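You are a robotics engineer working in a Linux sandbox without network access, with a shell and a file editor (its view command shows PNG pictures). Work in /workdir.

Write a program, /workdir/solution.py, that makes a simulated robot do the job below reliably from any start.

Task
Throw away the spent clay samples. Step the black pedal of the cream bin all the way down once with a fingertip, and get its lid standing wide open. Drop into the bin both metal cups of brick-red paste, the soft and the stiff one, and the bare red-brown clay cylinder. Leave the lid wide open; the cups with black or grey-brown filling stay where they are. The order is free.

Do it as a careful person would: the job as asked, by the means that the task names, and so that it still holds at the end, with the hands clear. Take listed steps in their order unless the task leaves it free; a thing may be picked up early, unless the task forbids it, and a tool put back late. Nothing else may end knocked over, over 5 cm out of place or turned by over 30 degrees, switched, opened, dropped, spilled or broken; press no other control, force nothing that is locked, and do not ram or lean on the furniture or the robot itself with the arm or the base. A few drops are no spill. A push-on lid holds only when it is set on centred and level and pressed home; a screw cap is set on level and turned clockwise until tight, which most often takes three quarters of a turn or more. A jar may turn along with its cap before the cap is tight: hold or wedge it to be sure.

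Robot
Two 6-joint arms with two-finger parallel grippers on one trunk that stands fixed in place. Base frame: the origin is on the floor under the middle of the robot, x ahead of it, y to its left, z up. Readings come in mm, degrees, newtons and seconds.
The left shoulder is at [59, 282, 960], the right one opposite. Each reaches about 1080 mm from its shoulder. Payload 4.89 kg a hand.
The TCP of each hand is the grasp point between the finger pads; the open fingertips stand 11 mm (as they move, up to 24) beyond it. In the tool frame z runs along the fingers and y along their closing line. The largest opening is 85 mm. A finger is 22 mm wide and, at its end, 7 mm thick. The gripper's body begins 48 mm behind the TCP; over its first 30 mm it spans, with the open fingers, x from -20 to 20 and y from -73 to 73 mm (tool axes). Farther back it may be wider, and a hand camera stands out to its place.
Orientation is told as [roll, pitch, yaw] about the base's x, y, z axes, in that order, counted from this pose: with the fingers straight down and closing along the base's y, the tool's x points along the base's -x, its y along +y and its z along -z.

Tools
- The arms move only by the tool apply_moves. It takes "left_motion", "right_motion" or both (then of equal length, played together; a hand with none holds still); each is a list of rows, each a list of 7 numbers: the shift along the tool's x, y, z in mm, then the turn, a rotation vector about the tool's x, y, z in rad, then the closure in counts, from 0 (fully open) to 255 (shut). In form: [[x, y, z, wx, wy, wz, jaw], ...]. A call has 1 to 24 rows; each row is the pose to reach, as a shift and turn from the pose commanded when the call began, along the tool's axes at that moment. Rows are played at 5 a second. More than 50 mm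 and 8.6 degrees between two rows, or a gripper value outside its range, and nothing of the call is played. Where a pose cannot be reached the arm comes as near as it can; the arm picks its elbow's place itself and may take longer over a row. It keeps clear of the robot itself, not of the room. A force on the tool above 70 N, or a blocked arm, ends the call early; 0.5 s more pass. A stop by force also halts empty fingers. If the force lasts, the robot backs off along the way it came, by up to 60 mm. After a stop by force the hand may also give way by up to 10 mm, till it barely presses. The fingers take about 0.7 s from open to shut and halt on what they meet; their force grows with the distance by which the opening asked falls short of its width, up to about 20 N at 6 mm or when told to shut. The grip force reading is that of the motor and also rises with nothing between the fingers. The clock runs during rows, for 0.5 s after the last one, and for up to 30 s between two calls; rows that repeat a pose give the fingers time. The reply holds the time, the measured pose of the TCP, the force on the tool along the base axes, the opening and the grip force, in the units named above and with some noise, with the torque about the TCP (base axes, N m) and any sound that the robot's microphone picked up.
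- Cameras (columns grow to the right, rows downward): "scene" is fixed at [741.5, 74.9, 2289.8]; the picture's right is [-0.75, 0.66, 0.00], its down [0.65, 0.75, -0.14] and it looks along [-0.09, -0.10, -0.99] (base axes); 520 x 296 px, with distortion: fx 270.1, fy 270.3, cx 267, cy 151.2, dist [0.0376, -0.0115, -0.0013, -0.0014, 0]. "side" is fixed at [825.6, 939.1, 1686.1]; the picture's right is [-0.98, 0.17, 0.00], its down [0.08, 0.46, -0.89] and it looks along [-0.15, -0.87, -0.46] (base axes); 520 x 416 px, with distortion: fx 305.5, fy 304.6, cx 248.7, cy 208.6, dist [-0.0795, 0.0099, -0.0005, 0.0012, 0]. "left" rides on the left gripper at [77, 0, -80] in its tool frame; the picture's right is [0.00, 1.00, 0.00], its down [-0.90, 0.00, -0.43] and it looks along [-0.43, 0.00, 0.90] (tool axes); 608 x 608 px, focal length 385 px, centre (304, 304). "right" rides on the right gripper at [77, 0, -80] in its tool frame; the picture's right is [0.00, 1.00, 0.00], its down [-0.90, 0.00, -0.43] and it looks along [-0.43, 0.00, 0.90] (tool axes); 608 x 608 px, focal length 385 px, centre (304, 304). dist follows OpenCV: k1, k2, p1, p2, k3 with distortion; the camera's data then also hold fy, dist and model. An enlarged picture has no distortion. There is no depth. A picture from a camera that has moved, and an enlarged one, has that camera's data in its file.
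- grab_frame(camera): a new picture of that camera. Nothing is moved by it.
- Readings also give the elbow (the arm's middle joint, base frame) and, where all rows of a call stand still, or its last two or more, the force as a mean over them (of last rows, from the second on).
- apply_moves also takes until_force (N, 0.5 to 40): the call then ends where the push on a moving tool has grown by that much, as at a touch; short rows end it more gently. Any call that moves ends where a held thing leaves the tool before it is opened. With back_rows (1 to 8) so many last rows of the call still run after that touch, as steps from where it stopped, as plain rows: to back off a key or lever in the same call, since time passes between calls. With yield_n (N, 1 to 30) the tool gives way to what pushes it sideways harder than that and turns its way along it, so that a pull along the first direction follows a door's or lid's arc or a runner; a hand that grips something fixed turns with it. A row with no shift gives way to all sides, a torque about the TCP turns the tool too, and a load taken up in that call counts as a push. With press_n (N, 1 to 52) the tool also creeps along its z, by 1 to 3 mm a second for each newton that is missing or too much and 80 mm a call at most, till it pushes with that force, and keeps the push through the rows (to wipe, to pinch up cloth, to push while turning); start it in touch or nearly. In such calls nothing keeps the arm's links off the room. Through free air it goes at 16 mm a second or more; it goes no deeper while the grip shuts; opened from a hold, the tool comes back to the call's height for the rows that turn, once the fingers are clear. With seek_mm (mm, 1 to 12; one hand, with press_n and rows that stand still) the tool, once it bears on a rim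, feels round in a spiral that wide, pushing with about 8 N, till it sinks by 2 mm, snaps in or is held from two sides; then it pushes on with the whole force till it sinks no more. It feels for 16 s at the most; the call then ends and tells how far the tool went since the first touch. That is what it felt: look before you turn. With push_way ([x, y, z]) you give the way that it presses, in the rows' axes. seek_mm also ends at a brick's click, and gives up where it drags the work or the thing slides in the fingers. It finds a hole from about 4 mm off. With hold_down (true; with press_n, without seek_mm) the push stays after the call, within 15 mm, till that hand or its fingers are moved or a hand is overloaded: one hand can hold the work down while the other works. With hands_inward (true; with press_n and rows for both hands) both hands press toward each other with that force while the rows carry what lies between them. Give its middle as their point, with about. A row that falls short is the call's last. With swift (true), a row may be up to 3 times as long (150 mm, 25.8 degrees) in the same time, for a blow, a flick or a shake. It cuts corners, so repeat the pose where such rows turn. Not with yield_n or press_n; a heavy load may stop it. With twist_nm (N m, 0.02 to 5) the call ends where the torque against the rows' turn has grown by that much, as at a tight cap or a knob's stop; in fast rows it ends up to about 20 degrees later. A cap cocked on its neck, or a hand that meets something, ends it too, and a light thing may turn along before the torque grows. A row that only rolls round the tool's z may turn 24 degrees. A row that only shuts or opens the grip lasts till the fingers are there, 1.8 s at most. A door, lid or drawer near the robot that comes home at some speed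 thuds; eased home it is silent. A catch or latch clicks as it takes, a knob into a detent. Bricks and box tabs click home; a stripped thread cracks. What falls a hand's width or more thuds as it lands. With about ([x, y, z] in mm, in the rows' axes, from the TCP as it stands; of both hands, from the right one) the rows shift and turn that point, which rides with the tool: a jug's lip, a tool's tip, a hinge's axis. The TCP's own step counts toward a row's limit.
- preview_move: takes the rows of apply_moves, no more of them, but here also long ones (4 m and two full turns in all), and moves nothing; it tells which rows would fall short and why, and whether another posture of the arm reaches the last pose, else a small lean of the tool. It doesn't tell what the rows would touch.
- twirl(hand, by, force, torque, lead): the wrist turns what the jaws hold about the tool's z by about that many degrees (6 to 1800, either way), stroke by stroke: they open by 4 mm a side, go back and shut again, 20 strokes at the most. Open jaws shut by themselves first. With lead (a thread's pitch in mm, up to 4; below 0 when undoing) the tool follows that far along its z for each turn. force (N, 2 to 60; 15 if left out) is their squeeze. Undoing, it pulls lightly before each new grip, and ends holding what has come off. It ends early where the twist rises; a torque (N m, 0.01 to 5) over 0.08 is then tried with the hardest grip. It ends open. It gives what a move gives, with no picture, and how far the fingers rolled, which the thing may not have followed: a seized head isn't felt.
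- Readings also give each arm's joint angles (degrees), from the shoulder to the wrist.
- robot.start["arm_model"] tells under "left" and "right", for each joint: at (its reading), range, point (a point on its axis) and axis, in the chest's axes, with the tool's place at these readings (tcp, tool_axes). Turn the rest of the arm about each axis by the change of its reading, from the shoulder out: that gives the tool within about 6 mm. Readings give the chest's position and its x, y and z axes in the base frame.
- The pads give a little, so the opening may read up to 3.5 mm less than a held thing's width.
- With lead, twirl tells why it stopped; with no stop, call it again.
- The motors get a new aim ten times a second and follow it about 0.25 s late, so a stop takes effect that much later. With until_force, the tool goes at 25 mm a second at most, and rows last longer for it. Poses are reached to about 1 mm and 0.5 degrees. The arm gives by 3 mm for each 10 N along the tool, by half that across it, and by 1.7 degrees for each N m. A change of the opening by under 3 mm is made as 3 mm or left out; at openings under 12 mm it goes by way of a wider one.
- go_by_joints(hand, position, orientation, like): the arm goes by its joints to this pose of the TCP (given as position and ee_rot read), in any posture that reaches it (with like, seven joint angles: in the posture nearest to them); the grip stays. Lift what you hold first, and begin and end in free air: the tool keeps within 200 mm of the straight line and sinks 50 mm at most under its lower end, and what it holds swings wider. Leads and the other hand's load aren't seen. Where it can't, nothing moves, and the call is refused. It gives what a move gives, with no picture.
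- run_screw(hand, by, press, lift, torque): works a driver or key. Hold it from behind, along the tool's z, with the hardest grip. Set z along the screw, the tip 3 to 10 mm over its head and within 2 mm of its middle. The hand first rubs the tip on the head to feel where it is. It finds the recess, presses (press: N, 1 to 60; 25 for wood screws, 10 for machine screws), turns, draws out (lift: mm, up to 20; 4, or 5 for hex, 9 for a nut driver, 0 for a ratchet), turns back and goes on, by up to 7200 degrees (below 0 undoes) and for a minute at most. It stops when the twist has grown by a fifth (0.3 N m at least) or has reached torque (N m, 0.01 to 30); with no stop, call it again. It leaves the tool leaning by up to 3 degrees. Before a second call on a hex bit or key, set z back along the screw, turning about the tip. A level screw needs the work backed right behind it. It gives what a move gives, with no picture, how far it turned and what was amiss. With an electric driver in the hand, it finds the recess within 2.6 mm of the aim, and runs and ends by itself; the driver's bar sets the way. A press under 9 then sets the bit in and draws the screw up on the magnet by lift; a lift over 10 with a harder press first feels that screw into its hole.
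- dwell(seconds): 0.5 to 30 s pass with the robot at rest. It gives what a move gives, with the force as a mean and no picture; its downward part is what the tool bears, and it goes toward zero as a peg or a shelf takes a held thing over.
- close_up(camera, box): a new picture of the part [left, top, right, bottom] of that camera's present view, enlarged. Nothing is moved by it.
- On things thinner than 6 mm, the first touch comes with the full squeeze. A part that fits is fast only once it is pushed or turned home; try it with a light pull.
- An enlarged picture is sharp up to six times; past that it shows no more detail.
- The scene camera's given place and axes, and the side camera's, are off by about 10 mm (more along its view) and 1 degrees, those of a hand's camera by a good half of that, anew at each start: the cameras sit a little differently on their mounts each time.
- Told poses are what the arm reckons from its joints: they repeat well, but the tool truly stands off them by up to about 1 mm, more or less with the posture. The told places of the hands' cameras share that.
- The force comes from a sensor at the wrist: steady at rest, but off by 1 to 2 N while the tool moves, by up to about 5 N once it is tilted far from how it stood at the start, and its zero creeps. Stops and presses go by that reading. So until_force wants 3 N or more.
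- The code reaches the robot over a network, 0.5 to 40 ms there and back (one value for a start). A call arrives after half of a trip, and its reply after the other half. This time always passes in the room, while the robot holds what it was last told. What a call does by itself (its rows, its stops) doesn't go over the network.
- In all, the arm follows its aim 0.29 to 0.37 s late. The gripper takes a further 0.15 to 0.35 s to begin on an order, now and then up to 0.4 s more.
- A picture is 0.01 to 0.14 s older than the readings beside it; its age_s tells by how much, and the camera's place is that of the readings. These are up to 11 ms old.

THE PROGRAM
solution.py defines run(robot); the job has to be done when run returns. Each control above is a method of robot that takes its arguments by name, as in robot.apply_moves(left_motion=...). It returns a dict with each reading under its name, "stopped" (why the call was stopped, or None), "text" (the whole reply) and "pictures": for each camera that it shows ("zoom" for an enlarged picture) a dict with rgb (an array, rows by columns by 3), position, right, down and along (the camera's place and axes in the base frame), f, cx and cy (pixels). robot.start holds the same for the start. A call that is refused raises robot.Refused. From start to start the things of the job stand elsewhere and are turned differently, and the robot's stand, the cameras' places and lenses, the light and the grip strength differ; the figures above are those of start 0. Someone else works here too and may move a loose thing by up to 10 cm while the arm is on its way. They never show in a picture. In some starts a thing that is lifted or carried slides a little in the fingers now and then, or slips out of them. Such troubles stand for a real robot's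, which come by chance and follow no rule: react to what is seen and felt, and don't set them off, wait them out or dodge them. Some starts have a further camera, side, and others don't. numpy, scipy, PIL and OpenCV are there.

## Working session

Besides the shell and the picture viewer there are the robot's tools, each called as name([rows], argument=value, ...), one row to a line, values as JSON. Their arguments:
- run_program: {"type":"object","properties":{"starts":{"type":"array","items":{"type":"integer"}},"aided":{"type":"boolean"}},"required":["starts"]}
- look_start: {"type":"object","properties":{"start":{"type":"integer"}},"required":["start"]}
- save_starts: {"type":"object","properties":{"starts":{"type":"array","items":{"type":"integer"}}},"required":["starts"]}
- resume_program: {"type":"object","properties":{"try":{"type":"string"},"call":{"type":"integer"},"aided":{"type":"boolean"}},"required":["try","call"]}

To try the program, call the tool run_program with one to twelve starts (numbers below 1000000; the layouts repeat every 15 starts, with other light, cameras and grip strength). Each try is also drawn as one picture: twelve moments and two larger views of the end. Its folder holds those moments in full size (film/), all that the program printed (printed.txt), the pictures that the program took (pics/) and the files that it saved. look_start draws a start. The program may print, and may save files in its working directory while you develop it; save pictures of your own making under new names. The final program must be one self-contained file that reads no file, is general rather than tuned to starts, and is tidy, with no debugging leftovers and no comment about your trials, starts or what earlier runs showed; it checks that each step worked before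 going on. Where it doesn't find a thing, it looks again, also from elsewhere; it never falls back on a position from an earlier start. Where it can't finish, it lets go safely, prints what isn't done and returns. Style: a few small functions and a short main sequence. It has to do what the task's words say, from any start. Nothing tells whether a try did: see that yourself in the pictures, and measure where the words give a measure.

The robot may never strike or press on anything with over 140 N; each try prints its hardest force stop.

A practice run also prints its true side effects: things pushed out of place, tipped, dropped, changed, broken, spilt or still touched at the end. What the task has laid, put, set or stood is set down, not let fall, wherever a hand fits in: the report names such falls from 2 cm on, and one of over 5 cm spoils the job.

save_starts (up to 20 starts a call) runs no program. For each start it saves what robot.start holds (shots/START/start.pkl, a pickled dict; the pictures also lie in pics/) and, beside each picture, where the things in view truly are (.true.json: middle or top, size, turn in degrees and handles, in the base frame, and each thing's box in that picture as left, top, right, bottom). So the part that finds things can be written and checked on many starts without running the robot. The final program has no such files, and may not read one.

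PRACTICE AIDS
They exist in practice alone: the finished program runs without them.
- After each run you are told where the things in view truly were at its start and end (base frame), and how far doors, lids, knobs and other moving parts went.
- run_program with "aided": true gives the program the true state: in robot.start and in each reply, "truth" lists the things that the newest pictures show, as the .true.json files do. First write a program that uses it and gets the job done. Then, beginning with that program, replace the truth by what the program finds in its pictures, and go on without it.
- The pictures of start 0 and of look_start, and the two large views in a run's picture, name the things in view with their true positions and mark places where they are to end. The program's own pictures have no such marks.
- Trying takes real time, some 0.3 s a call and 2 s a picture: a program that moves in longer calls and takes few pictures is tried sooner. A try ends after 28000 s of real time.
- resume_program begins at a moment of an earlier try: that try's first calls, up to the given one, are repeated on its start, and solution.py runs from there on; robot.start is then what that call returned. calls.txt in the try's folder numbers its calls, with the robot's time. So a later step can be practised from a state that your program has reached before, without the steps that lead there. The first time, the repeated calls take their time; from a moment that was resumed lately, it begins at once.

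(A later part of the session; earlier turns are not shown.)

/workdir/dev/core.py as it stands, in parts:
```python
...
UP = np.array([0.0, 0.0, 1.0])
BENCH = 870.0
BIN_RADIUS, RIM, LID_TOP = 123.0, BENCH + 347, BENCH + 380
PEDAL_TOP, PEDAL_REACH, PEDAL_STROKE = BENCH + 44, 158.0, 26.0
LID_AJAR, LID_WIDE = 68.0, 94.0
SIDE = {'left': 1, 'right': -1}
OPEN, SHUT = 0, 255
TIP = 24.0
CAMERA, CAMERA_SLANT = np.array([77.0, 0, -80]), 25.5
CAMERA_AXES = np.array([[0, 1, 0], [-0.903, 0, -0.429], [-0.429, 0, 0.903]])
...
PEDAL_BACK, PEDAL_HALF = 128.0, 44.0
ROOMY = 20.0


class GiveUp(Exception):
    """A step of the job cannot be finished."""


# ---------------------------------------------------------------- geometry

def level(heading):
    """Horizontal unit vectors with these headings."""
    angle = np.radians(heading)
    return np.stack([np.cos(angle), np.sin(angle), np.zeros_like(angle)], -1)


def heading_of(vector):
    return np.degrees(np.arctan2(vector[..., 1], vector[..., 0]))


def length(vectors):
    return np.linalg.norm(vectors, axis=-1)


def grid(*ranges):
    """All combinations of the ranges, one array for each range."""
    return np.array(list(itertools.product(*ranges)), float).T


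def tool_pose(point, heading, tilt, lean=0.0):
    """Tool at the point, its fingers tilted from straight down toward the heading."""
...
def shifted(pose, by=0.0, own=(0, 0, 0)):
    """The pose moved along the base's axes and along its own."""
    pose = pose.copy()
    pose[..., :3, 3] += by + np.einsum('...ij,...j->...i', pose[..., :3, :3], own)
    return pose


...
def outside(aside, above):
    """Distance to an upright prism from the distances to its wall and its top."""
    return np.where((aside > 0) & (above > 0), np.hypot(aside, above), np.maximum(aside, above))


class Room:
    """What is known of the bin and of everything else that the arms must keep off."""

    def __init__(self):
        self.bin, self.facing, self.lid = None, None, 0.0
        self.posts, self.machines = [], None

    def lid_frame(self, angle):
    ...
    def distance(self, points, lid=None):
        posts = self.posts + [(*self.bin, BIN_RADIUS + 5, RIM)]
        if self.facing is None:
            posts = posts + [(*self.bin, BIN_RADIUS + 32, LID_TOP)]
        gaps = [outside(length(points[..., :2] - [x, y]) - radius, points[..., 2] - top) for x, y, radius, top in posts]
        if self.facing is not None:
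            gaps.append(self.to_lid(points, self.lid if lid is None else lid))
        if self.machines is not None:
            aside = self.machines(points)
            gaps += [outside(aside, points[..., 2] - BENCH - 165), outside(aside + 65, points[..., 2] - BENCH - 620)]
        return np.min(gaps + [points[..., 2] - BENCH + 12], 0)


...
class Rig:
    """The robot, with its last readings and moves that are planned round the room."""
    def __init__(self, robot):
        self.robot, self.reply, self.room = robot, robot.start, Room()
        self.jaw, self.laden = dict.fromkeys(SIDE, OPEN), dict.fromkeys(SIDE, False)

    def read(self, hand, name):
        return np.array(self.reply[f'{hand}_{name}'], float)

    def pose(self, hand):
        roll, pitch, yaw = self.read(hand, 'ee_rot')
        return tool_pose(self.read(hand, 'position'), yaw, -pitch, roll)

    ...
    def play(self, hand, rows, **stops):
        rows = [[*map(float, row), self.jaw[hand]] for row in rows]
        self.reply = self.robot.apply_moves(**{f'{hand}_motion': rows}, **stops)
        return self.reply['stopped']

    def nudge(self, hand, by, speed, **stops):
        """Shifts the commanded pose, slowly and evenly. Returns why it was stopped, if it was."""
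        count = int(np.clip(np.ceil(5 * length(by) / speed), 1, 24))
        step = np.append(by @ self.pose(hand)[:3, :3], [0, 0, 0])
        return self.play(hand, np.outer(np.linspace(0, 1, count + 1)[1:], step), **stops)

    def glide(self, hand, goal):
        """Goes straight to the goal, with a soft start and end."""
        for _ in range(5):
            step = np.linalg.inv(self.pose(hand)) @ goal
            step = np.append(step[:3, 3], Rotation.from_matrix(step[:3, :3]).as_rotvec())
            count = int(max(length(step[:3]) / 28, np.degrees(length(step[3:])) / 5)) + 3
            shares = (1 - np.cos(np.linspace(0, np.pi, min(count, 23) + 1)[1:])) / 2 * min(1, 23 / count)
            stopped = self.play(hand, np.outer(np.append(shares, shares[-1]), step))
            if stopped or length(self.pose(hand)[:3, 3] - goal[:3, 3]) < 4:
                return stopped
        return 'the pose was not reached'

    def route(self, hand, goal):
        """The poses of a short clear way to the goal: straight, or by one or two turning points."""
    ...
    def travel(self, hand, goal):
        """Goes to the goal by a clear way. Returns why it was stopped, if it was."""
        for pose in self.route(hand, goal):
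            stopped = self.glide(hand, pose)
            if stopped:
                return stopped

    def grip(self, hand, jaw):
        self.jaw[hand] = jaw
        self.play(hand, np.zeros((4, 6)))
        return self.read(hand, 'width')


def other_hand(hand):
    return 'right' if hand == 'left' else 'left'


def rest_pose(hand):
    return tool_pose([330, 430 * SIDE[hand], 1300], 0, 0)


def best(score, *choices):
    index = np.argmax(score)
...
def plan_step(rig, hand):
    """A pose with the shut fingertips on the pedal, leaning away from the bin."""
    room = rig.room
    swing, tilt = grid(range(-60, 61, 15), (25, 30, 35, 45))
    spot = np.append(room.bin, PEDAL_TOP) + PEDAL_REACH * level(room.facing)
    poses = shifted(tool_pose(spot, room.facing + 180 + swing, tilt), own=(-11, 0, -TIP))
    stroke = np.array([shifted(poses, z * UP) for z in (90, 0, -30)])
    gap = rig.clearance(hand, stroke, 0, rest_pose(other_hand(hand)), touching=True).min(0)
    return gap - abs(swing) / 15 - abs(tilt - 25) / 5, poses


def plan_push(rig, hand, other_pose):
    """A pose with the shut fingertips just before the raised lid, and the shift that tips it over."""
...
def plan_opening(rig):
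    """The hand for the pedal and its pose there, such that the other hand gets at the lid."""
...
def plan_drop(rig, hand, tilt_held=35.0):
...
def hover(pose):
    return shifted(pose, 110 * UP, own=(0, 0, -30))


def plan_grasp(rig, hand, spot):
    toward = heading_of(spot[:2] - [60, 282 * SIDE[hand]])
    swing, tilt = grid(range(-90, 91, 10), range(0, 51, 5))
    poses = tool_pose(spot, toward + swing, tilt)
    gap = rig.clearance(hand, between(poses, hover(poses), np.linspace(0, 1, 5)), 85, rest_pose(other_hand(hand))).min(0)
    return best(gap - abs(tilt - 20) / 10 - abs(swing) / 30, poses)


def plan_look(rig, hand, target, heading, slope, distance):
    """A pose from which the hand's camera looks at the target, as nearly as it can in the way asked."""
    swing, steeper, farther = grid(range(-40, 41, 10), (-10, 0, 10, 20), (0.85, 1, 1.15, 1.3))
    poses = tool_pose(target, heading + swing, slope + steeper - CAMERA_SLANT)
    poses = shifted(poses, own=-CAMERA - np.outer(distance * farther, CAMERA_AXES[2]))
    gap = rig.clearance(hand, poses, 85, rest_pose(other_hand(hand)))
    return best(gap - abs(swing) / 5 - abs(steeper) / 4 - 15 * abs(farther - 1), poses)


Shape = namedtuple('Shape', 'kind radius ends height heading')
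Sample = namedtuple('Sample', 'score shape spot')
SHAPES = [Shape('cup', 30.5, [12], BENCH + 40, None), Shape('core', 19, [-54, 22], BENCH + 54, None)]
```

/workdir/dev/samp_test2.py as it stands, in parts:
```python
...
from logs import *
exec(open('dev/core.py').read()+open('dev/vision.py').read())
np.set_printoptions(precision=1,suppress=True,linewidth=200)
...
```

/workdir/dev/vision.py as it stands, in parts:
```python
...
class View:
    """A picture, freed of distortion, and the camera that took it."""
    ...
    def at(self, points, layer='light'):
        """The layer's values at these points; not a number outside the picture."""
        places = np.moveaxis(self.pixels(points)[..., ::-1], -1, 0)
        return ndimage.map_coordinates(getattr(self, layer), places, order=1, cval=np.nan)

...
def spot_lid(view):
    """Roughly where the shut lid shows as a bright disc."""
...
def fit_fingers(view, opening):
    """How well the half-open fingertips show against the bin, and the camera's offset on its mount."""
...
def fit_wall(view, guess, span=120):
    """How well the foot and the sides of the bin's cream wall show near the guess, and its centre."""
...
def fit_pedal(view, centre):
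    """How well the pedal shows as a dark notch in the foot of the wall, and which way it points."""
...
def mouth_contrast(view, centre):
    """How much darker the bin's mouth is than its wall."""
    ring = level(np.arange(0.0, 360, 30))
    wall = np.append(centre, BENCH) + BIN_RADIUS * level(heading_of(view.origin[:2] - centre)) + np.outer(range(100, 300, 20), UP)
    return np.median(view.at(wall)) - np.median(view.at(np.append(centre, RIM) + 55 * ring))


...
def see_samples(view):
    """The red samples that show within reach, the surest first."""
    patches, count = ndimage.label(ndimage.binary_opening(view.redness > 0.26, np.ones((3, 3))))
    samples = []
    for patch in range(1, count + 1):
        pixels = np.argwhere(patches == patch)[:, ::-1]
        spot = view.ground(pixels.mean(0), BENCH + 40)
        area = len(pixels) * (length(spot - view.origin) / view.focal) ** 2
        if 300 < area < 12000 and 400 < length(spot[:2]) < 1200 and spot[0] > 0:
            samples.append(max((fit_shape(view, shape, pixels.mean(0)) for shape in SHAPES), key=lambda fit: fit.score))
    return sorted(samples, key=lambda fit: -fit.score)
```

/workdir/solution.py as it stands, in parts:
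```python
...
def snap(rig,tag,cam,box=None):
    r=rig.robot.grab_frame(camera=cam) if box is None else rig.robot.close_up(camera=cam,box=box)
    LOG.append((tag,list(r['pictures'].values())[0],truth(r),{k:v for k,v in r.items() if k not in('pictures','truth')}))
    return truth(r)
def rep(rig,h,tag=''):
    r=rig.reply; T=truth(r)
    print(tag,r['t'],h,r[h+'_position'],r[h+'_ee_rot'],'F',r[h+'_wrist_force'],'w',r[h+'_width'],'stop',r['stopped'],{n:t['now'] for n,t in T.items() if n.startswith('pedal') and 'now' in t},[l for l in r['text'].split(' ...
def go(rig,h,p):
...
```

View /workdir/dev/t.png

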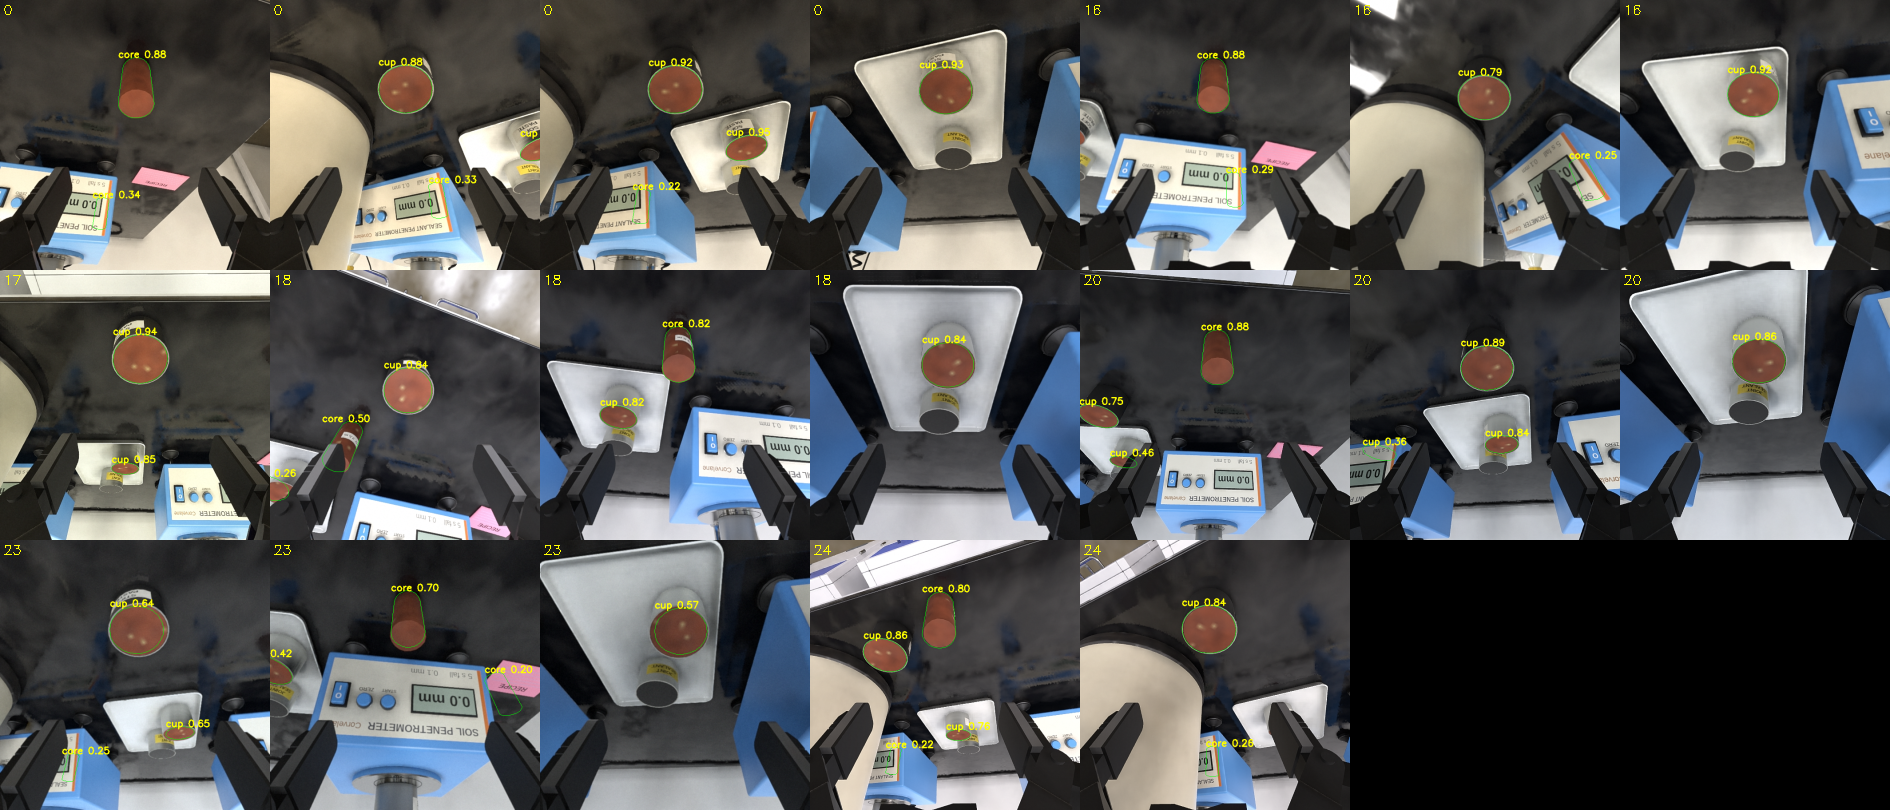

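```bash
cd /workdir && python - <<'E'
c=open('dev/core.py').read()
i=c.index("\n\nShape = namedtuple"); c=c[:i]
c=c.replace('''OPEN, SHUT = 0, 255''','''OPEN, HALF_OPEN, SHUT = 0, 150, 255''')
c=c.replace('''ROOMY = 20.0


class GiveUp(Exception):
    """A step of the job cannot be finished."""
''','''ROOMY = 20.0

Shape = namedtuple('Shape', 'kind radius ends height heading')
Sample = namedtuple('Sample', 'score shape spot')
SHAPES = [Shape('cup', 30.5, [12], BENCH + 40, None), Shape('core', 19, [-54, 22], BENCH + 54, None)]


class Trouble(Exception):
    """A step of the job has not worked."""
''')
c=c.replace('GiveUp','Trouble')
c=c.replace('''    def __init__(self):
        self.bin, self.facing, self.lid = None, None, 0.0
        self.posts, self.machines = [], None
''','''    def __init__(self, bin_centre):
        self.bin, self.facing, self.lid = bin_centre, None, 0.0
        self.posts, self.machines = [], None

    def pedal(self):
        return np.append(self.bin, PEDAL_TOP) + PEDAL_REACH * level(self.facing)
''')
c=c.replace('''            aside = self.machines(points)
            gaps += [outside(aside, points[..., 2] - BENCH - 165), outside(aside + 65, points[..., 2] - BENCH - 620)]
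''','''            aside = np.minimum(self.machines.query(points[..., :2], distance_upper_bound=100)[0], 100)
            gaps.append(np.hypot(aside, np.maximum(points[..., 2] - MACHINE_TOP, 0)))
''')
c=c.replace("BENCH = 870.0\n","BENCH = 870.0\nMACHINE_TOP = BENCH + 165\n")
c=c.replace('''        self.robot, self.reply, self.room = robot, robot.start, Room()
        self.jaw, self.laden = dict.fromkeys(SIDE, OPEN), dict.fromkeys(SIDE, False)
''','''        self.robot, self.reply = robot, robot.start
        self.jaw, self.laden, self.offset = dict.fromkeys(SIDE, OPEN), dict.fromkeys(SIDE, False), {}
        self.room = Room(spot_lid(self.view('scene')))

    def view(self, camera):
        return View(self.robot.grab_frame(camera=camera)['pictures'][camera], self.offset.get(camera, (0, 0, 0)))

    def rest(self, hand, swing=0.0):
        """The pose in which a hand keeps out of the way and looks at the bin."""
        spot = np.array([380.0, 450 * SIDE[hand], RIM + 85])
        return tool_pose(spot, heading_of(self.room.bin - spot[:2]) + swing, 25)
''')
c=c.replace('''def rest_pose(hand):
    return tool_pose([330, 430 * SIDE[hand], 1300], 0, 0)


''','')
c=c.replace('rest_pose(other_hand(hand))','rig.rest(other_hand(hand))')
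c=c.replace('''            if stopped or length(self.pose(hand)[:3, 3] - goal[:3, 3]) < 4:
                return stopped
        return 'the pose was not reached'
''','''            if stopped:
                raise Trouble(stopped)
            if count <= 23 and length(self.pose(hand)[:3, 3] - goal[:3, 3]) < 4:
                return
        raise Trouble(f'the {hand} arm does not get to its goal')
''')
c=c.replace('''        """Goes to the goal by a clear way. Returns why it was stopped, if it was."""
        for pose in self.route(hand, goal):
            stopped = self.glide(hand, pose)
            if stopped:
                return stopped
''','''        """Goes to the goal by a clear way, unless it is there."""
        if not np.allclose(self.pose(hand), goal, 0, [0.03, 0.03, 0.03, 3]):
            for pose in self.route(hand, goal):
                self.glide(hand, pose)
''')
c=c.replace('''        self.jaw[hand] = jaw
        self.play(hand, np.zeros((4, 6)))
        return''','''        if jaw != self.jaw[hand]:
            self.jaw[hand] = jaw
            self.play(hand, np.zeros((4, 6)))
        return''')
c=c.replace('''    spot = np.append(room.bin, PEDAL_TOP) + PEDAL_REACH * level(room.facing)
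    poses = shifted(tool_pose(spot, room.facing''','''    poses = shifted(tool_pose(room.pedal(), room.facing''')
c=c.replace('''def plan_look(rig, hand, target, heading, slope, distance):
    """A pose from which the hand's camera looks at the target, as nearly as it can in the way asked."""
    swing, steeper, farther = grid(range(-40, 41, 10), (-10, 0, 10, 20), (0.85, 1, 1.15, 1.3))
    poses = tool_pose(target, heading + swing, slope + steeper - CAMERA_SLANT)
    poses = shifted(poses, own=-CAMERA - np.outer(distance * farther, CAMERA_AXES[2]))
''','''def plan_look(rig, hand, heading):
    """A pose from which the hand's camera looks at the foot of the bin, about along the heading."""
    swing, steeper, farther = grid(range(-40, 41, 10), (-10, 0, 10, 20), (0.85, 1, 1.15, 1.3))
    target = np.append(rig.room.bin, BENCH + 90) - BIN_RADIUS * level(heading)
    poses = tool_pose(target, heading + swing, 58 + steeper - CAMERA_SLANT)
    poses = shifted(poses, own=-CAMERA - np.outer(330 * farther, CAMERA_AXES[2]))
''')
open('dev/core.py','w').write(c)
v=open('dev/vision.py').read()
v=v.replace('''    return sorted(samples, key=lambda fit: -fit.score)
''','''    return sorted((fit for fit in samples if fit.score > 0.38), key=lambda fit: -fit.score)


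def see_machines(view):
    """The part of the bench that the blue machines cover or hide."""
    spots = grid(range(200, 1300, 10), range(-1000, 1000, 10), [BENCH + 25]).T
    return spatial.cKDTree(spots[view.at(spots, 'blueness') > 0.45, :2])
''')
open('dev/vision.py','w').write(v)
E
cat > dev/steps.py <<'E'


# ---------------------------------------------------------------- opening the bin

def fixed_cameras(rig):
    return [camera for camera in ('scene', 'side') if camera in rig.robot.start['pictures']]


def sight_bin(rig):
    """Finds the bin from afar: where a fixed camera shows its lid, or else anywhere along the bench."""
    room = rig.room
    room.facing, room.lid = None, 0.0
    guesses = (spot_lid(rig.view(camera)) for camera in fixed_cameras(rig))
    for guess in itertools.chain(guesses, grid((650, 850), (-250, -50, 150, 350)).T):
        room.bin, hand = guess, 'left' if guess[1] > 0 else 'right'
        rig.travel(hand, rig.rest(hand))
        score, centre = fit_wall(rig.view(hand), guess)
        if score > 0.55:
            room.bin = centre
            return
    raise Trouble('the bin is not to be seen')


def study_bin(rig):
    """Looks at the bin from near, from side to side, till both cameras are gauged and the pedal is found."""
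    room, notch, facing = rig.room, 0.0, None
    for swing, hand in itertools.product((20, 60, 90), ('right', 'left')):
        if notch > 0.65 and hand in rig.offset:
            continue
        gap, pose = plan_look(rig, hand, heading_of(room.bin) - swing * SIDE[hand])
        if gap < 0:
            continue
        rig.travel(other_hand(hand), rig.rest(other_hand(hand)))
        opening = rig.grip(hand, HALF_OPEN)
        rig.travel(hand, pose)
        score, offset = fit_fingers(rig.view(hand), opening)
        if score > 0.7:
            rig.offset[hand] = offset
        view = rig.view(hand)
        score, centre = fit_wall(view, room.bin)
        if score < 0.55:
            raise Trouble('the bin is not where it seemed to be')
        room.bin, (notch, facing) = centre, max((notch, facing), fit_pedal(view, centre), key=lambda fit: fit[0])
    if notch <= 0.65:
        raise Trouble('the pedal is not to be seen')
    room.facing = facing


def reach_pedal(rig, hand, pose):
    """Brings the shut fingertips over the pedal, looking again on the way. Returns the pose that touches it."""
    room = rig.room
    rig.grip(hand, SHUT)
    for height, span in ((130, 120), (25, 8)):
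        rig.travel(hand, shifted(pose, height * UP + (height - 25) * 0.4 * level(room.facing)))
        view, before = rig.view(hand), room.pedal()
        wall, centre = fit_wall(view, room.bin, span)
        notch, facing = fit_pedal(view, centre)
        if wall < 0.35 or notch < 0.55:
            raise Trouble('the pedal is no longer in sight')
        room.bin, room.facing = centre, facing
        if length(room.pedal() - before) > 25:
            raise Trouble('the bin has been moved')
        pose = shifted(pose, room.pedal() - before)
    return pose


def step_pedal(rig, hand, pose):
    """Presses the pedal down to its stop, and keeps it there."""
    def depth():
        return pose[2, 3] - rig.read(hand, 'position')[2]

    rig.glide(hand, shifted(pose, 12 * UP))
    stopped = rig.nudge(hand, -36 * UP, 12, until_force=40)
    while not stopped and depth() < PEDAL_STROKE + 12 and rig.read(hand, 'wrist_force')[2] < 55:
        before = depth()
        stopped = rig.nudge(hand, -2.5 * UP, 6)
        if depth() > PEDAL_STROKE and depth() - before < 0.8 and rig.read(hand, 'wrist_force')[2] > 10:
            rig.room.lid = LID_AJAR
            return
    raise Trouble('the pedal has not gone down to its stop')


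def push_lid(rig, hand):
    """Tips the raised lid back until it meets its stop."""
    _, start, end = plan_push(rig, hand, rig.pose(other_hand(hand)))
    back = -level(rig.room.facing)

    def short():
        return (end[:3, 3] - rig.read(hand, 'position')) @ back

    rig.grip(hand, SHUT)
    rig.travel(hand, start)
    rig.nudge(hand, (short() - 15) * back, 25, until_force=6)
    for _ in range(3):
        if not rig.nudge(hand, (short() + 20) * back, 8, until_force=4) or short() < 10:
            break
    rig.glide(hand, start)
    rig.room.lid = LID_WIDE


def open_bin(rig):
    sight_bin(rig)
    study_bin(rig)
    withdraw(rig)
    _, hand, pose = plan_opening(rig)
    step_pedal(rig, hand, reach_pedal(rig, hand, pose))
    push_lid(rig, other_hand(hand))


def bin_is_open(rig, hand):
    """Whether the resting hand sees the bin stand open. Takes note if it has been moved."""
    room = rig.room
    if room.lid < LID_WIDE:
        return False
    view = rig.view(hand)
    score, centre = fit_wall(view, room.bin)
    if score > 0.55 and length(centre - room.bin) > 30:
        room.bin = centre
    return mouth_contrast(view, room.bin) > 0.5


# ---------------------------------------------------------------- throwing the samples away

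def overviews(rig):
    """Views of the bench, from the fixed cameras first and then from the raised hands."""
    for camera in fixed_cameras(rig):
        yield rig.view(camera)
    for hand, swing in itertools.product(SIDE, (0, 35, 70, -35)):
        rig.travel(hand, rig.rest(hand, swing * SIDE[hand]))
        yield rig.view(hand)


def note_posts(rig, samples, but):
    rig.room.posts = [(*sample.spot[:2], sample.shape.radius + 3, sample.spot[2] + max(sample.shape.ends) + 3)
                      for sample in samples if length(sample.spot - but.spot) > 45]


def choose_sample(rig, mirages):
    """The hand and the sample that are easiest to bring together, and all the samples in view."""
    for view in overviews(rig):
        samples = [sample for sample in see_samples(view) if length(sample.spot[:2] - rig.room.bin) > BIN_RADIUS
                   and all(length(sample.spot - spot) > 30 for spot in mirages)]
        choices = []
        for hand, sample in itertools.product(SIDE, samples):
            note_posts(rig, samples, sample)
            gap = min(plan_grasp(rig, hand, sample.spot)[0], plan_drop(rig, hand)[0])
            choices.append((gap - length(sample.spot[:2] - [60, 282 * SIDE[hand]]) / 40, hand, sample))
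        if choices:
            return *max(choices, key=lambda choice: choice[0])[1:], samples
    raise Trouble('no more samples are to be seen')


def look_for(rig, hand, sample, samples):
    """The sample as the hand's camera shows it now, or None. Takes note of what stands round it."""
    view = rig.view(hand)
    seen = see_samples(view)
    near = [fit for fit in seen if fit.score > 0.55 and length(fit.spot - sample.spot) < 160]
    if not near:
        return None
    found = min(near, key=lambda fit: length(fit.spot - sample.spot))
    unseen = [old for old in samples if old is not sample and all(length(old.spot - fit.spot) > 60 for fit in seen)]
    samples[:] = seen + unseen
    note_posts(rig, samples, found)
    rig.room.machines = see_machines(view)
    return found


def close_in(rig, hand, sample, samples):
    """Brings the open fingers just over the sample, following it if it moves. Returns it and the gripping pose."""
    note_posts(rig, samples, sample)
    for _ in range(5):
        rig.travel(hand, hover(plan_grasp(rig, hand, sample.spot)[1]))
        before, sample = sample, look_for(rig, hand, sample, samples)
        if sample is None:
            return None, None
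        if length(sample.spot - before.spot) > 50:
            continue
        gap, pose = plan_grasp(rig, hand, sample.spot)
        rig.travel(hand, hover(pose))
        rig.glide(hand, shifted(pose, 50 * UP))
        again = look_for(rig, hand, sample, samples)
        if again and length(again.spot - sample.spot) < 10:
            return again, shifted(pose, again.spot - sample.spot)
        rig.glide(hand, hover(pose))
        sample = again or sample
    raise Trouble('the sample does not stay in its place')


def take(rig, hand, sample, pose):
    rig.glide(hand, shifted(pose, 40 * UP))
    rig.nudge(hand, pose[:3, 3] - rig.read(hand, 'position'), 25, until_force=5)
    if rig.read(hand, 'position')[2] > pose[2, 3] + 6:
        raise Trouble('the fingers have met something on the way down')
    if abs(rig.grip(hand, SHUT) - 2 * sample.shape.radius - 1) > 5:
        rig.grip(hand, OPEN)
        raise Trouble(f'the fingers have not closed on the {sample.shape.kind}')
    rig.laden[hand] = True


def carry_to_bin(rig, hand):
    for _ in range(3):
        aim = rig.room.bin
        rig.travel(hand, plan_drop(rig, hand)[1])
        if not bin_is_open(rig, other_hand(hand)):
            raise Trouble('the bin does not stand open')
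        if rig.room.bin is aim:
            return
    raise Trouble('the bin does not stay in its place')


def put_back(rig, hand, pose):
    """Sets what the hand still holds down where it came from."""
    if rig.read(hand, 'width') > 15:
        rig.travel(hand, hover(pose))
        rig.glide(hand, shifted(pose, 40 * UP))
        rig.nudge(hand, -45 * UP, 15, until_force=4)
    rig.grip(hand, OPEN)


def throw_away(rig, mirages):
    """Drops one sample into the bin and returns its kind."""
    hand, guess, samples = choose_sample(rig, mirages)
    rig.travel(other_hand(hand), rig.rest(other_hand(hand)))
    sample, pose = close_in(rig, hand, guess, samples)
    if sample is None:
        mirages.append(guess.spot)
        raise Trouble('no sample stands where one seemed to be')
    take(rig, hand, sample, pose)
    try:
        rig.glide(hand, hover(pose))
        carry_to_bin(rig, hand)
    except Trouble:
        put_back(rig, hand, pose)
        raise
    finally:
        rig.laden[hand] = False
    rig.grip(hand, OPEN)
    if 'thud' not in rig.reply['text']:
        raise Trouble(f'the {sample.shape.kind} was not heard to land')
    return sample.shape.kind


# ---------------------------------------------------------------- the job

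def withdraw(rig):
    """Brings both hands to rest, the higher one first; a low one begins by rising slowly."""
    for hand in sorted(SIDE, key=lambda hand: -rig.read(hand, 'position')[2]):
        if rig.read(hand, 'position')[2] < BENCH + 100:
            rig.nudge(hand, 80 * UP, 25)
        rig.travel(hand, rig.rest(hand))
        rig.grip(hand, OPEN)
    rig.room.posts, rig.room.machines = [], None


def run(robot):
    rig, thrown, mirages, is_open = Rig(robot), [], [], False
    for _ in range(16):
        try:
            withdraw(rig)
            is_open = bin_is_open(rig, 'left' if rig.room.bin[1] > 0 else 'right')
            if not is_open:
                open_bin(rig)
            elif len(thrown) < 3:
                thrown.append(throw_away(rig, mirages))
            else:
                print('The lid stands wide open and the three samples are in the bin.')
                return
        except (Trouble, robot.Refused) as trouble:
            print(f'Trying again: {trouble}')
    print(f'Not done: the lid is {"open" if is_open else "not open"}, and {3 - len(thrown)} samples are not in the bin.')
E
cat > dev/trace.py <<'E'


import time as _time
_log = open('trace.txt', 'w')
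np.set_printoptions(precision=2, suppress=True, linewidth=200)
_rigs = []
def _fmt(x):
    if isinstance(x, Sample): return '%s%s:%.2f@%s' % (x.shape.kind, '' if x.shape.heading is None else int(x.shape.heading), x.score, x.spot.round(1))
    if isinstance(x, np.ndarray) and x.shape == (4, 4): return 'P%s h%.0f t%.0f' % (x[:3, 3].round(1), heading_of(-x[:3, 0] + x[:3, 2]), np.degrees(np.arccos(-x[2, 2])))
    if isinstance(x, np.ndarray) and x.size > 8: return '..'
    if isinstance(x, (list, tuple)): return '(' + ', '.join(map(_fmt, x)) + ')'
    if isinstance(x, (View, Rig)): return ''
    if isinstance(x, float): return '%.2f' % x
    return str(x)
def _wrap(name, f):
    def g(*a, **k):
        t = _time.process_time()
        try:
            r = f(*a, **k)
        except Exception as e:
            print(name, _fmt(a), 'RAISED', repr(e), file=_log, flush=True); raise
        extra = ''
        if a and isinstance(a[0], Rig) and len(a) > 1 and a[1] in SIDE and name in ('nudge', 'grip'):
            q = a[0].reply; extra = 't=%s %s F%s w%s %s' % (q['t'], q[a[1] + '_position'], q[a[1] + '_wrist_force'], q[a[1] + '_width'], [l for l in q['text'].split('\n') if 'heard' in l])
        print(name, _fmt(a), '->', _fmt(r)[:260], extra, '[%.1fs]' % (_time.process_time() - t), file=_log, flush=True)
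        return r
    return g
for _n in 'spot_lid fit_fingers fit_wall fit_pedal mouth_contrast see_samples plan_opening plan_look plan_grasp plan_drop choose_sample take put_back'.split():
    globals()[_n] = _wrap(_n, globals()[_n])
for _n in 'route nudge grip view'.split():
    setattr(Rig, _n, _wrap(_n, getattr(Rig, _n)))
E
cat > dev/build.sh <<'E'
#!/bin/bash
cd /workdir
cat dev/core.py dev/vision.py dev/steps.py > solution.py
for f in "$@"; do cat dev/$f.py >> solution.py; done
python -c "import ast;ast.parse(open('solution.py').read())" && wc -l solution.py
E
chmod +x dev/build.sh && dev/build.sh trace
```

```text
795 solution.py
```

run_program(starts=[0,17])

```text
start 0: the program crashed; ended at 128 s after 56 calls; force stops 0; side effects: none; picture: runs/012_start0/film.png
truly, at the start (base frame, mm): pedal middle [580.0, -250.0, 909.0], turned to -0.0 degrees (shut 0.0, open 6.0); pedal bin lid middle [729.0, -250.0, 1233.0], turned to -0.0 degrees (shut 0.0, open 94.0); stiff paste cup middle [715.0, -37.0, 895.0], turned 158.0 degrees; pedal bin middle [730.0, -250.0, 1042.0], turned -90.0 degrees; stiff clay core middle [686.0, 435.0, 908.0], turned 116.0 degrees; soft paste cup middle [897.0, 109.0, 899.0], turned -72.0 degrees
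truly, at the end (base frame, mm): pedal middle [580.0, -250.0, 909.0], turned to -0.0 degrees (shut 0.0, open 6.0); pedal bin lid middle [878.0, -250.0, 1344.0], turned to 94.0 degrees (shut 0.0, open 94.0); stiff paste cup middle [715.0, -37.0, 895.0], turned 158.0 degrees; pedal bin middle [730.0, -250.0, 1042.0], turned -90.0 degrees; stiff clay core middle [686.0, 435.0, 908.0], turned 116.0 degrees; soft paste cup middle [897.0, 109.0, 899.0], turned -72.0 degrees
truly, parts that move: pedal turns from 0 (shut) to 6 (open) degrees: -0 at the start, -0 to 6.5 on the way, -0 at the end; pedal bin lid turns from 0 (shut) to 94 (open) degrees: -0 at the start, -0 to 94 on the way, 94 at the end; sealant penetrometer start button slides from 0 (shut) to 4 (open) mm: -0 at the start, -0 to -0 on the way, -0 at the end; bath cabinet left drawer slides from 0 (shut) to 360 (open) mm: 0 at the start, 0 to 0 on the way, 0 at the end; sealant penetrometer head slides from 0 (shut) to 88 (open) mm: 0 at the start, 0 to 0 on the way, 0 at the end; sealant penetrometer cone slides from 0 (shut) to 35 (open) mm: 0 at the start, 0 to 0 on the way, 0 at the end; sealant penetrometer clamp knob turns from 0 (shut) to 90 (open) degrees: 0 at the start, 0 to 0 on the way, 0 at the end
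Traceback (most recent call last):
  File "solution.py", line 758, in run
    thrown.append(throw_away(rig, mirages))
                  ~~~~~~~~~~^^^^^^^^^^^^^^
  File "solution.py", line 716, in throw_away
    hand, guess, samples = choose_sample(rig, mirages)
                           ~~~~~~~~~~~~~^^^^^^^^^^^^^^
  File "solution.py", line 787, in g
    if a and isinstance(a[0], Rig) and len(a) > 1 and a[1] in SIDE and name in ('nudge', 'grip'):
                                                      ^^^^^^^^^^^^
TypeError: unhashable type: 'list'

start 17: the program crashed; ended at 148 s after 66 calls; force stops 0; side effects: none; picture: runs/012_start17/film.png
truly, at the start (base frame, mm): pedal middle [875.0, -177.0, 909.0], turned to -0.0 degrees (shut 0.0, open 6.0); pedal bin lid middle [840.0, -32.0, 1233.0], turned to -0.0 degrees (shut 0.0, open 94.0); stiff paste cup middle [778.0, 270.0, 895.0], turned -48.0 degrees; pedal bin middle [840.0, -31.0, 1042.0], turned 13.0 degrees; stiff clay core middle [829.0, 513.0, 908.0], turned 46.0 degrees; soft paste cup middle [1047.0, 240.0, 899.0], turned 165.0 degrees
truly, at the end (base frame, mm): pedal middle [871.0, -178.0, 909.0], turned to -0.0 degrees (shut 0.0, open 6.0); pedal bin lid middle [806.0, 113.0, 1344.0], turned to 94.0 degrees (shut 0.0, open 94.0); stiff paste cup middle [778.0, 270.0, 895.0], turned -48.0 degrees; pedal bin middle [839.0, -32.0, 1042.0], turned 13.0 degrees; stiff clay core middle [829.0, 513.0, 908.0], turned 46.0 degrees; soft paste cup middle [1047.0, 240.0, 899.0], turned 165.0 degrees
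truly, parts that move: pedal turns from 0 (shut) to 6 (open) degrees: -0 at the start, -0 to 6.5 on the way, -0 at the end; pedal bin lid turns from 0 (shut) to 94 (open) degrees: -0 at the start, -0 to 94 on the way, 94 at the end; sealant penetrometer power switch turns from -7 (shut) to 7 (open) degrees: 7 at the start, 7 to 7 on the way, 7 at the end; sealant penetrometer zero button slides from 0 (shut) to 4 (open) mm: -0 at the start, -0 to -0 on the way, -0 at the end; sealant penetrometer start button slides from 0 (shut) to 4 (open) mm: -0 at the start, -0 to -0 on the way, -0 at the end; sealant penetrometer cone slides from 0 (shut) to 35 (open) mm: 0 at the start, 0 to 0 on the way, 0 at the end; bath cabinet left drawer slides from 0 (shut) to 360 (open) mm: 0 at the start, 0 to 0 on the way, 0 at the end; bath cabinet right drawer slides from 0 (shut) to 360 (open) mm: 0 at the start, 0 to 0 on the way, 0 at the end
Traceback (most recent call last):
  File "solution.py", line 758, in run
    thrown.append(throw_away(rig, mirages))
                  ~~~~~~~~~~^^^^^^^^^^^^^^
  File "solution.py", line 716, in throw_away
    hand, guess, samples = choose_sample(rig, mirages)
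                           ~~~~~~~~~~~~~^^^^^^^^^^^^^^
  File "solution.py", line 787, in g
    if a and isinstance(a[0], Rig) and len(a) > 1 and a[1] in SIDE and name in ('nudge', 'grip'):
                                                      ^^^^^^^^^^^^
TypeError: unhashable type: 'list'
```

```bash
cd /workdir && sed -i "s/if a and isinstance(a\[0\], Rig) and len(a) > 1 and a\[1\] in SIDE and name in ('nudge', 'grip'):/if name in ('nudge', 'grip'):/" dev/trace.py && dev/build.sh trace && ls runs/012_start17 && grep -v "^view" runs/012_start17/trace.txt | cut -c1-230
```

```text
795 solution.py
calls.txt
film
film.png
pics
printed.txt
solution.py
trace.txt
spot_lid () -> [850. -30.]  [0.1s]
route (, left, P[ 380.  450. 1302.] h-46 t25) -> (P[ 439.5  385.7 1346. ] h-40 t22, P[ 380.1  444.8 1334.8] h-46 t25, P[ 380.  450. 1302.] h-46 t25)  [0.2s]
grip (, left, 0) -> 85.3 t=7.4 [379.4, 450.4, 1302.2] F[1.0, 0.1, 0.1] w85.3 [] [0.0s]
route (, right, P[ 380. -450. 1302.] h42 t25) -> (P[ 386.1 -441.7 1366.4] h42 t25, P[ 380. -450. 1302.] h42 t25)  [0.3s]
grip (, right, 0) -> 85.3 t=12.9 [379.3, -450.5, 1302.0] F[-0.4, -0.7, 0.4] w85.3 [] [0.0s]
spot_lid () -> [850. -30.]  [0.1s]
fit_wall (, [850. -30.]) -> (0.74, [839.87 -31.34])  [0.1s]
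plan_look (, right, 17.86) -> (20.00, P[ 559.5 -121.7 1109.2] h18 t32)  [0.0s]
grip (, right, 150) -> 35.7 t=15.3 [379.3, -450.4, 1302.0] F[-0.1, -0.1, 0.4] w35.7 [] [0.0s]
route (, right, P[ 559.5 -121.7 1109.2] h18 t32) -> (P[ 387.7 -393.  1426.3] h42 t25, P[ 452.  -285.6 1356.7] h42 t25, P[ 559.5 -121.7 1109.2] h18 t32)  [1.4s]
fit_fingers (, 35.7) -> (0.89, [ 0.7   2.8  -8.25])  [0.0s]
fit_wall (, [839.87 -31.34]) -> (0.85, [840.74 -30.3 ])  [0.1s]
fit_pedal (, [840.74 -30.3 ]) -> (0.00, -242.24)  [0.0s]
plan_look (, left, -22.06) -> (20.00, P[ 567.7   80.4 1109.2] h-22 t33)  [0.0s]
route (, right, P[ 380. -450. 1302.] h42 t25) -> (P[ 459.1 -326.5 1375.5] h36 t27, P[ 396.6 -423.9 1398.1] h42 t25, P[ 380. -450. 1302.] h42 t25)  [0.6s]
grip (, left, 150) -> 34.8 t=37.0 [379.5, 450.3, 1302.2] F[0.9, 0.3, -0.1] w34.8 [] [0.0s]
route (, left, P[ 567.7   80.4 1109.2] h-22 t33) -> (P[ 384.9  420.2 1426.5] h-46 t25, P[ 460.4  346.  1327.5] h-46 t25, P[ 567.7   80.4 1109.2] h-22 t33)  [0.6s]
fit_fingers (, 34.8) -> (0.90, [-5.95  3.67  6.75])  [0.0s]
fit_wall (, [840.74 -30.3 ]) -> (0.88, [839.92 -30.8 ])  [0.1s]
fit_pedal (, [839.92 -30.8 ]) -> (0.00, 78.65)  [0.0s]
plan_look (, right, 57.90) -> (20.00, P[ 683.4 -280.4 1109.2] h58 t32)  [0.0s]
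route (, left, P[ 380.  450. 1302.] h-46 t25) -> (P[ 527.2  226.8 1241.1] h-36 t28, P[ 425.2  399.2 1408.1] h-44 t26, P[ 380.  450. 1302.] h-46 t25)  [0.4s]
grip (, right, 150) -> 35.7 t=55.6 [380.1, -450.6, 1302.5] F[-0.2, -1.1, -0.2] w35.7 [] [0.0s]
route (, right, P[ 683.4 -280.4 1109.2] h58 t32) -> (P[ 394.6 -443.  1291.5] h50 t28, P[ 683.4 -280.4 1109.2] h58 t32)  [0.4s]
fit_fingers (, 35.7) -> (0.88, [ 0.7   2.8  -8.25])  [0.0s]
fit_wall (, [839.92 -30.8 ]) -> (0.75, [840.28 -29.  ])  [0.1s]
fit_pedal (, [840.28 -29.  ]) -> (0.77, -78.09)  [0.0s]
grip (, left, 0) -> 85.3 t=64.5 [380.7, 450.5, 1302.5] F[0.8, 0.0, 0.3] w85.3 [] [0.0s]
route (, right, P[ 380. -450. 1302.] h42 t25) -> (P[ 417.7 -429.9 1277.4] h51 t29, P[ 380. -450. 1302.] h42 t25)  [0.6s]
grip (, right, 0) -> 85.3 t=73.1 [379.7, -449.5, 1302.3] F[-0.3, -0.8, -0.1] w85.3 [] [0.0s]
plan_opening () -> (3.58, right, P[ 873.9 -188.2  940. ] h102 t35)  [0.6s]
grip (, right, 255) -> 0.0 t=76.2 [379.7, -449.5, 1302.3] F[-0.4, -0.9, 0.0] w0.0 [] [0.0s]
route (, right, P[ 882.5 -229.3 1070. ] h102 t35) -> (P[ 882.5 -229.3 1070. ] h102 t35)  [0.0s]
fit_wall (, [840.28 -29.  ], 120) -> (0.65, [840.02 -29.78])  [0.1s]
fit_pedal (, [840.02 -29.78]) -> (0.92, -76.24)  [0.0s]
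route (, right, P[ 878.6 -187.9  965. ] h102 t35) -> (P[ 878.6 -187.9  965. ] h102 t35)  [0.0s]
fit_wall (, [840.02 -29.78], 8) -> (0.49, [840.49 -29.59])  [0.1s]
fit_pedal (, [840.49 -29.59]) -> (0.76, -77.97)  [0.0s]
nudge (, right, [ -0.  -0. -36.], 12) -> None t=91.1 [873.7, -189.2, 921.7] F[-1.3, -1.2, 13.3] w0.0 ['heard: click'] [0.0s]
nudge (, right, [-0.  -0.  -2.5], 6) -> None t=92.5 [874.1, -188.9, 918.3] F[-1.0, -0.5, 11.7] w0.0 [] [0.0s]
nudge (, right, [-0.  -0.  -2.5], 6) -> None t=93.8 [873.8, -188.6, 915.7] F[-1.2, -0.5, 10.6] w0.0 [] [0.0s]
nudge (, right, [-0.  -0.  -2.5], 6) -> None t=95.1 [873.7, -188.5, 912.5] F[0.1, -1.1, 8.9] w0.0 [] [0.0s]
nudge (, right, [-0.  -0.  -2.5], 6) -> None t=96.4 [874.1, -188.4, 911.0] F[-0.9, -0.9, 11.8] w0.0 [] [0.0s]
nudge (, right, [-0.  -0.  -2.5], 6) -> None t=97.8 [874.0, -188.4, 911.0] F[-1.8, -0.9, 15.1] w0.0 [] [0.0s]
grip (, left, 255) -> 0.0 t=100.4 [379.0, 450.6, 1303.1] F[1.4, 0.2, -0.3] w0.0 [] [0.0s]
route (, left, P[ 722.9  -43.1 1373.2] h27 t80) -> (P[ 499.1  446.8 1320. ] h-46 t25, P[ 653.7  -36.4 1373.7] h15 t73, P[ 722.9  -43.1 1373.2] h27 t80)  [0.4s]
nudge (, left, [-20.89  98.09  -0.  ], 25) -> None t=115.2 [702.4, 55.6, 1373.4] F[1.5, 1.4, -2.6] w0.0 [] [0.0s]
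nudge (, left, [-7.35 34.51 -0.  ], 8) -> stopped in row 5 (left hand): the force on the tool changed by as much as was asked; the commanded pose now lies on the row's line, as far along as the tool got t=116.7 [702.4, 57.8, 1373.
nudge (, left, [-6.9  32.41 -0.  ], 8) -> stopped in row 3 (left hand): the force on the tool changed by as much as was asked; the commanded pose now lies on the row's line, as far along as the tool got t=117.9 [702.1, 58.2, 1373.
nudge (, left, [-6.81 31.96 -0.  ], 8) -> stopped in row 4 (left hand): the force on the tool changed by as much as was asked; the commanded pose now lies on the row's line, as far along as the tool got t=119.2 [702.4, 59.2, 1373.
route (, left, P[ 380.  450. 1302.] h-46 t25) -> (P[ 584.8  118.3 1377. ] h-8 t55, P[ 475.9  384.3 1381.2] h-46 t25, P[ 380.  450. 1302.] h-46 t25)  [0.6s]
grip (, left, 0) -> 85.3 t=133.6 [380.1, 450.1, 1302.3] F[0.9, 0.0, 0.0] w85.3 [] [0.0s]
nudge (, right, [ 0.  0. 80.], 25) -> None t=137.6 [874.1, -189.0, 990.9] F[0.9, -0.5, 2.4] w0.0 [] [0.0s]
route (, right, P[ 380. -450. 1302.] h42 t25) -> (P[ 520.4 -380.6 1212.9] h75 t31, P[ 380. -450. 1302.] h42 t25)  [0.7s]
grip (, right, 0) -> 85.3 t=148.1 [380.5, -449.7, 1302.6] F[0.2, -1.1, -0.4] w85.3 [] [0.0s]
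fit_wall (, [840.49 -29.59]) -> (0.74, [837.97 -31.97])  [0.1s]
mouth_contrast (, [840.49 -29.59]) -> 1.24  [0.0s]
see_samples () -> (cup:0.64@[1055.1  247.6  910. ], core:0.44@[830.4 524.5 924. ])  [0.0s]
plan_grasp (, left, [1055.13  247.62  910.  ]) -> (18.50, P[1055.1  247.6  910. ] h-2 t35)  [0.0s]
plan_drop (, left) -> (15.53, P[ 795.9  -33.3 1283. ] h-22 t35)  [0.0s]
plan_grasp (, left, [830.39 524.53 924.  ]) -> (20.00, P[830.4 524.5 924. ] h17 t20)  [0.0s]
plan_drop (, left) -> (15.53, P[ 795.9  -33.3 1283. ] h-22 t35)  [0.0s]
plan_grasp (, right, [1055.13  247.62  910.  ]) -> (-159.24, P[1055.1  247.6  910. ] h48 t50)  [0.0s]
plan_drop (, right) -> (20.00, P[ 840.5  -29.6 1283. ] h18 t35)  [0.0s]
plan_grasp (, right, [830.39 524.53 924.  ]) -> (-176.71, P[830.4 524.5 924. ] h56 t50)  [0.0s]
plan_drop (, right) -> (20.00, P[ 840.5  -29.6 1283. ] h18 t35)  [0.0s]
```

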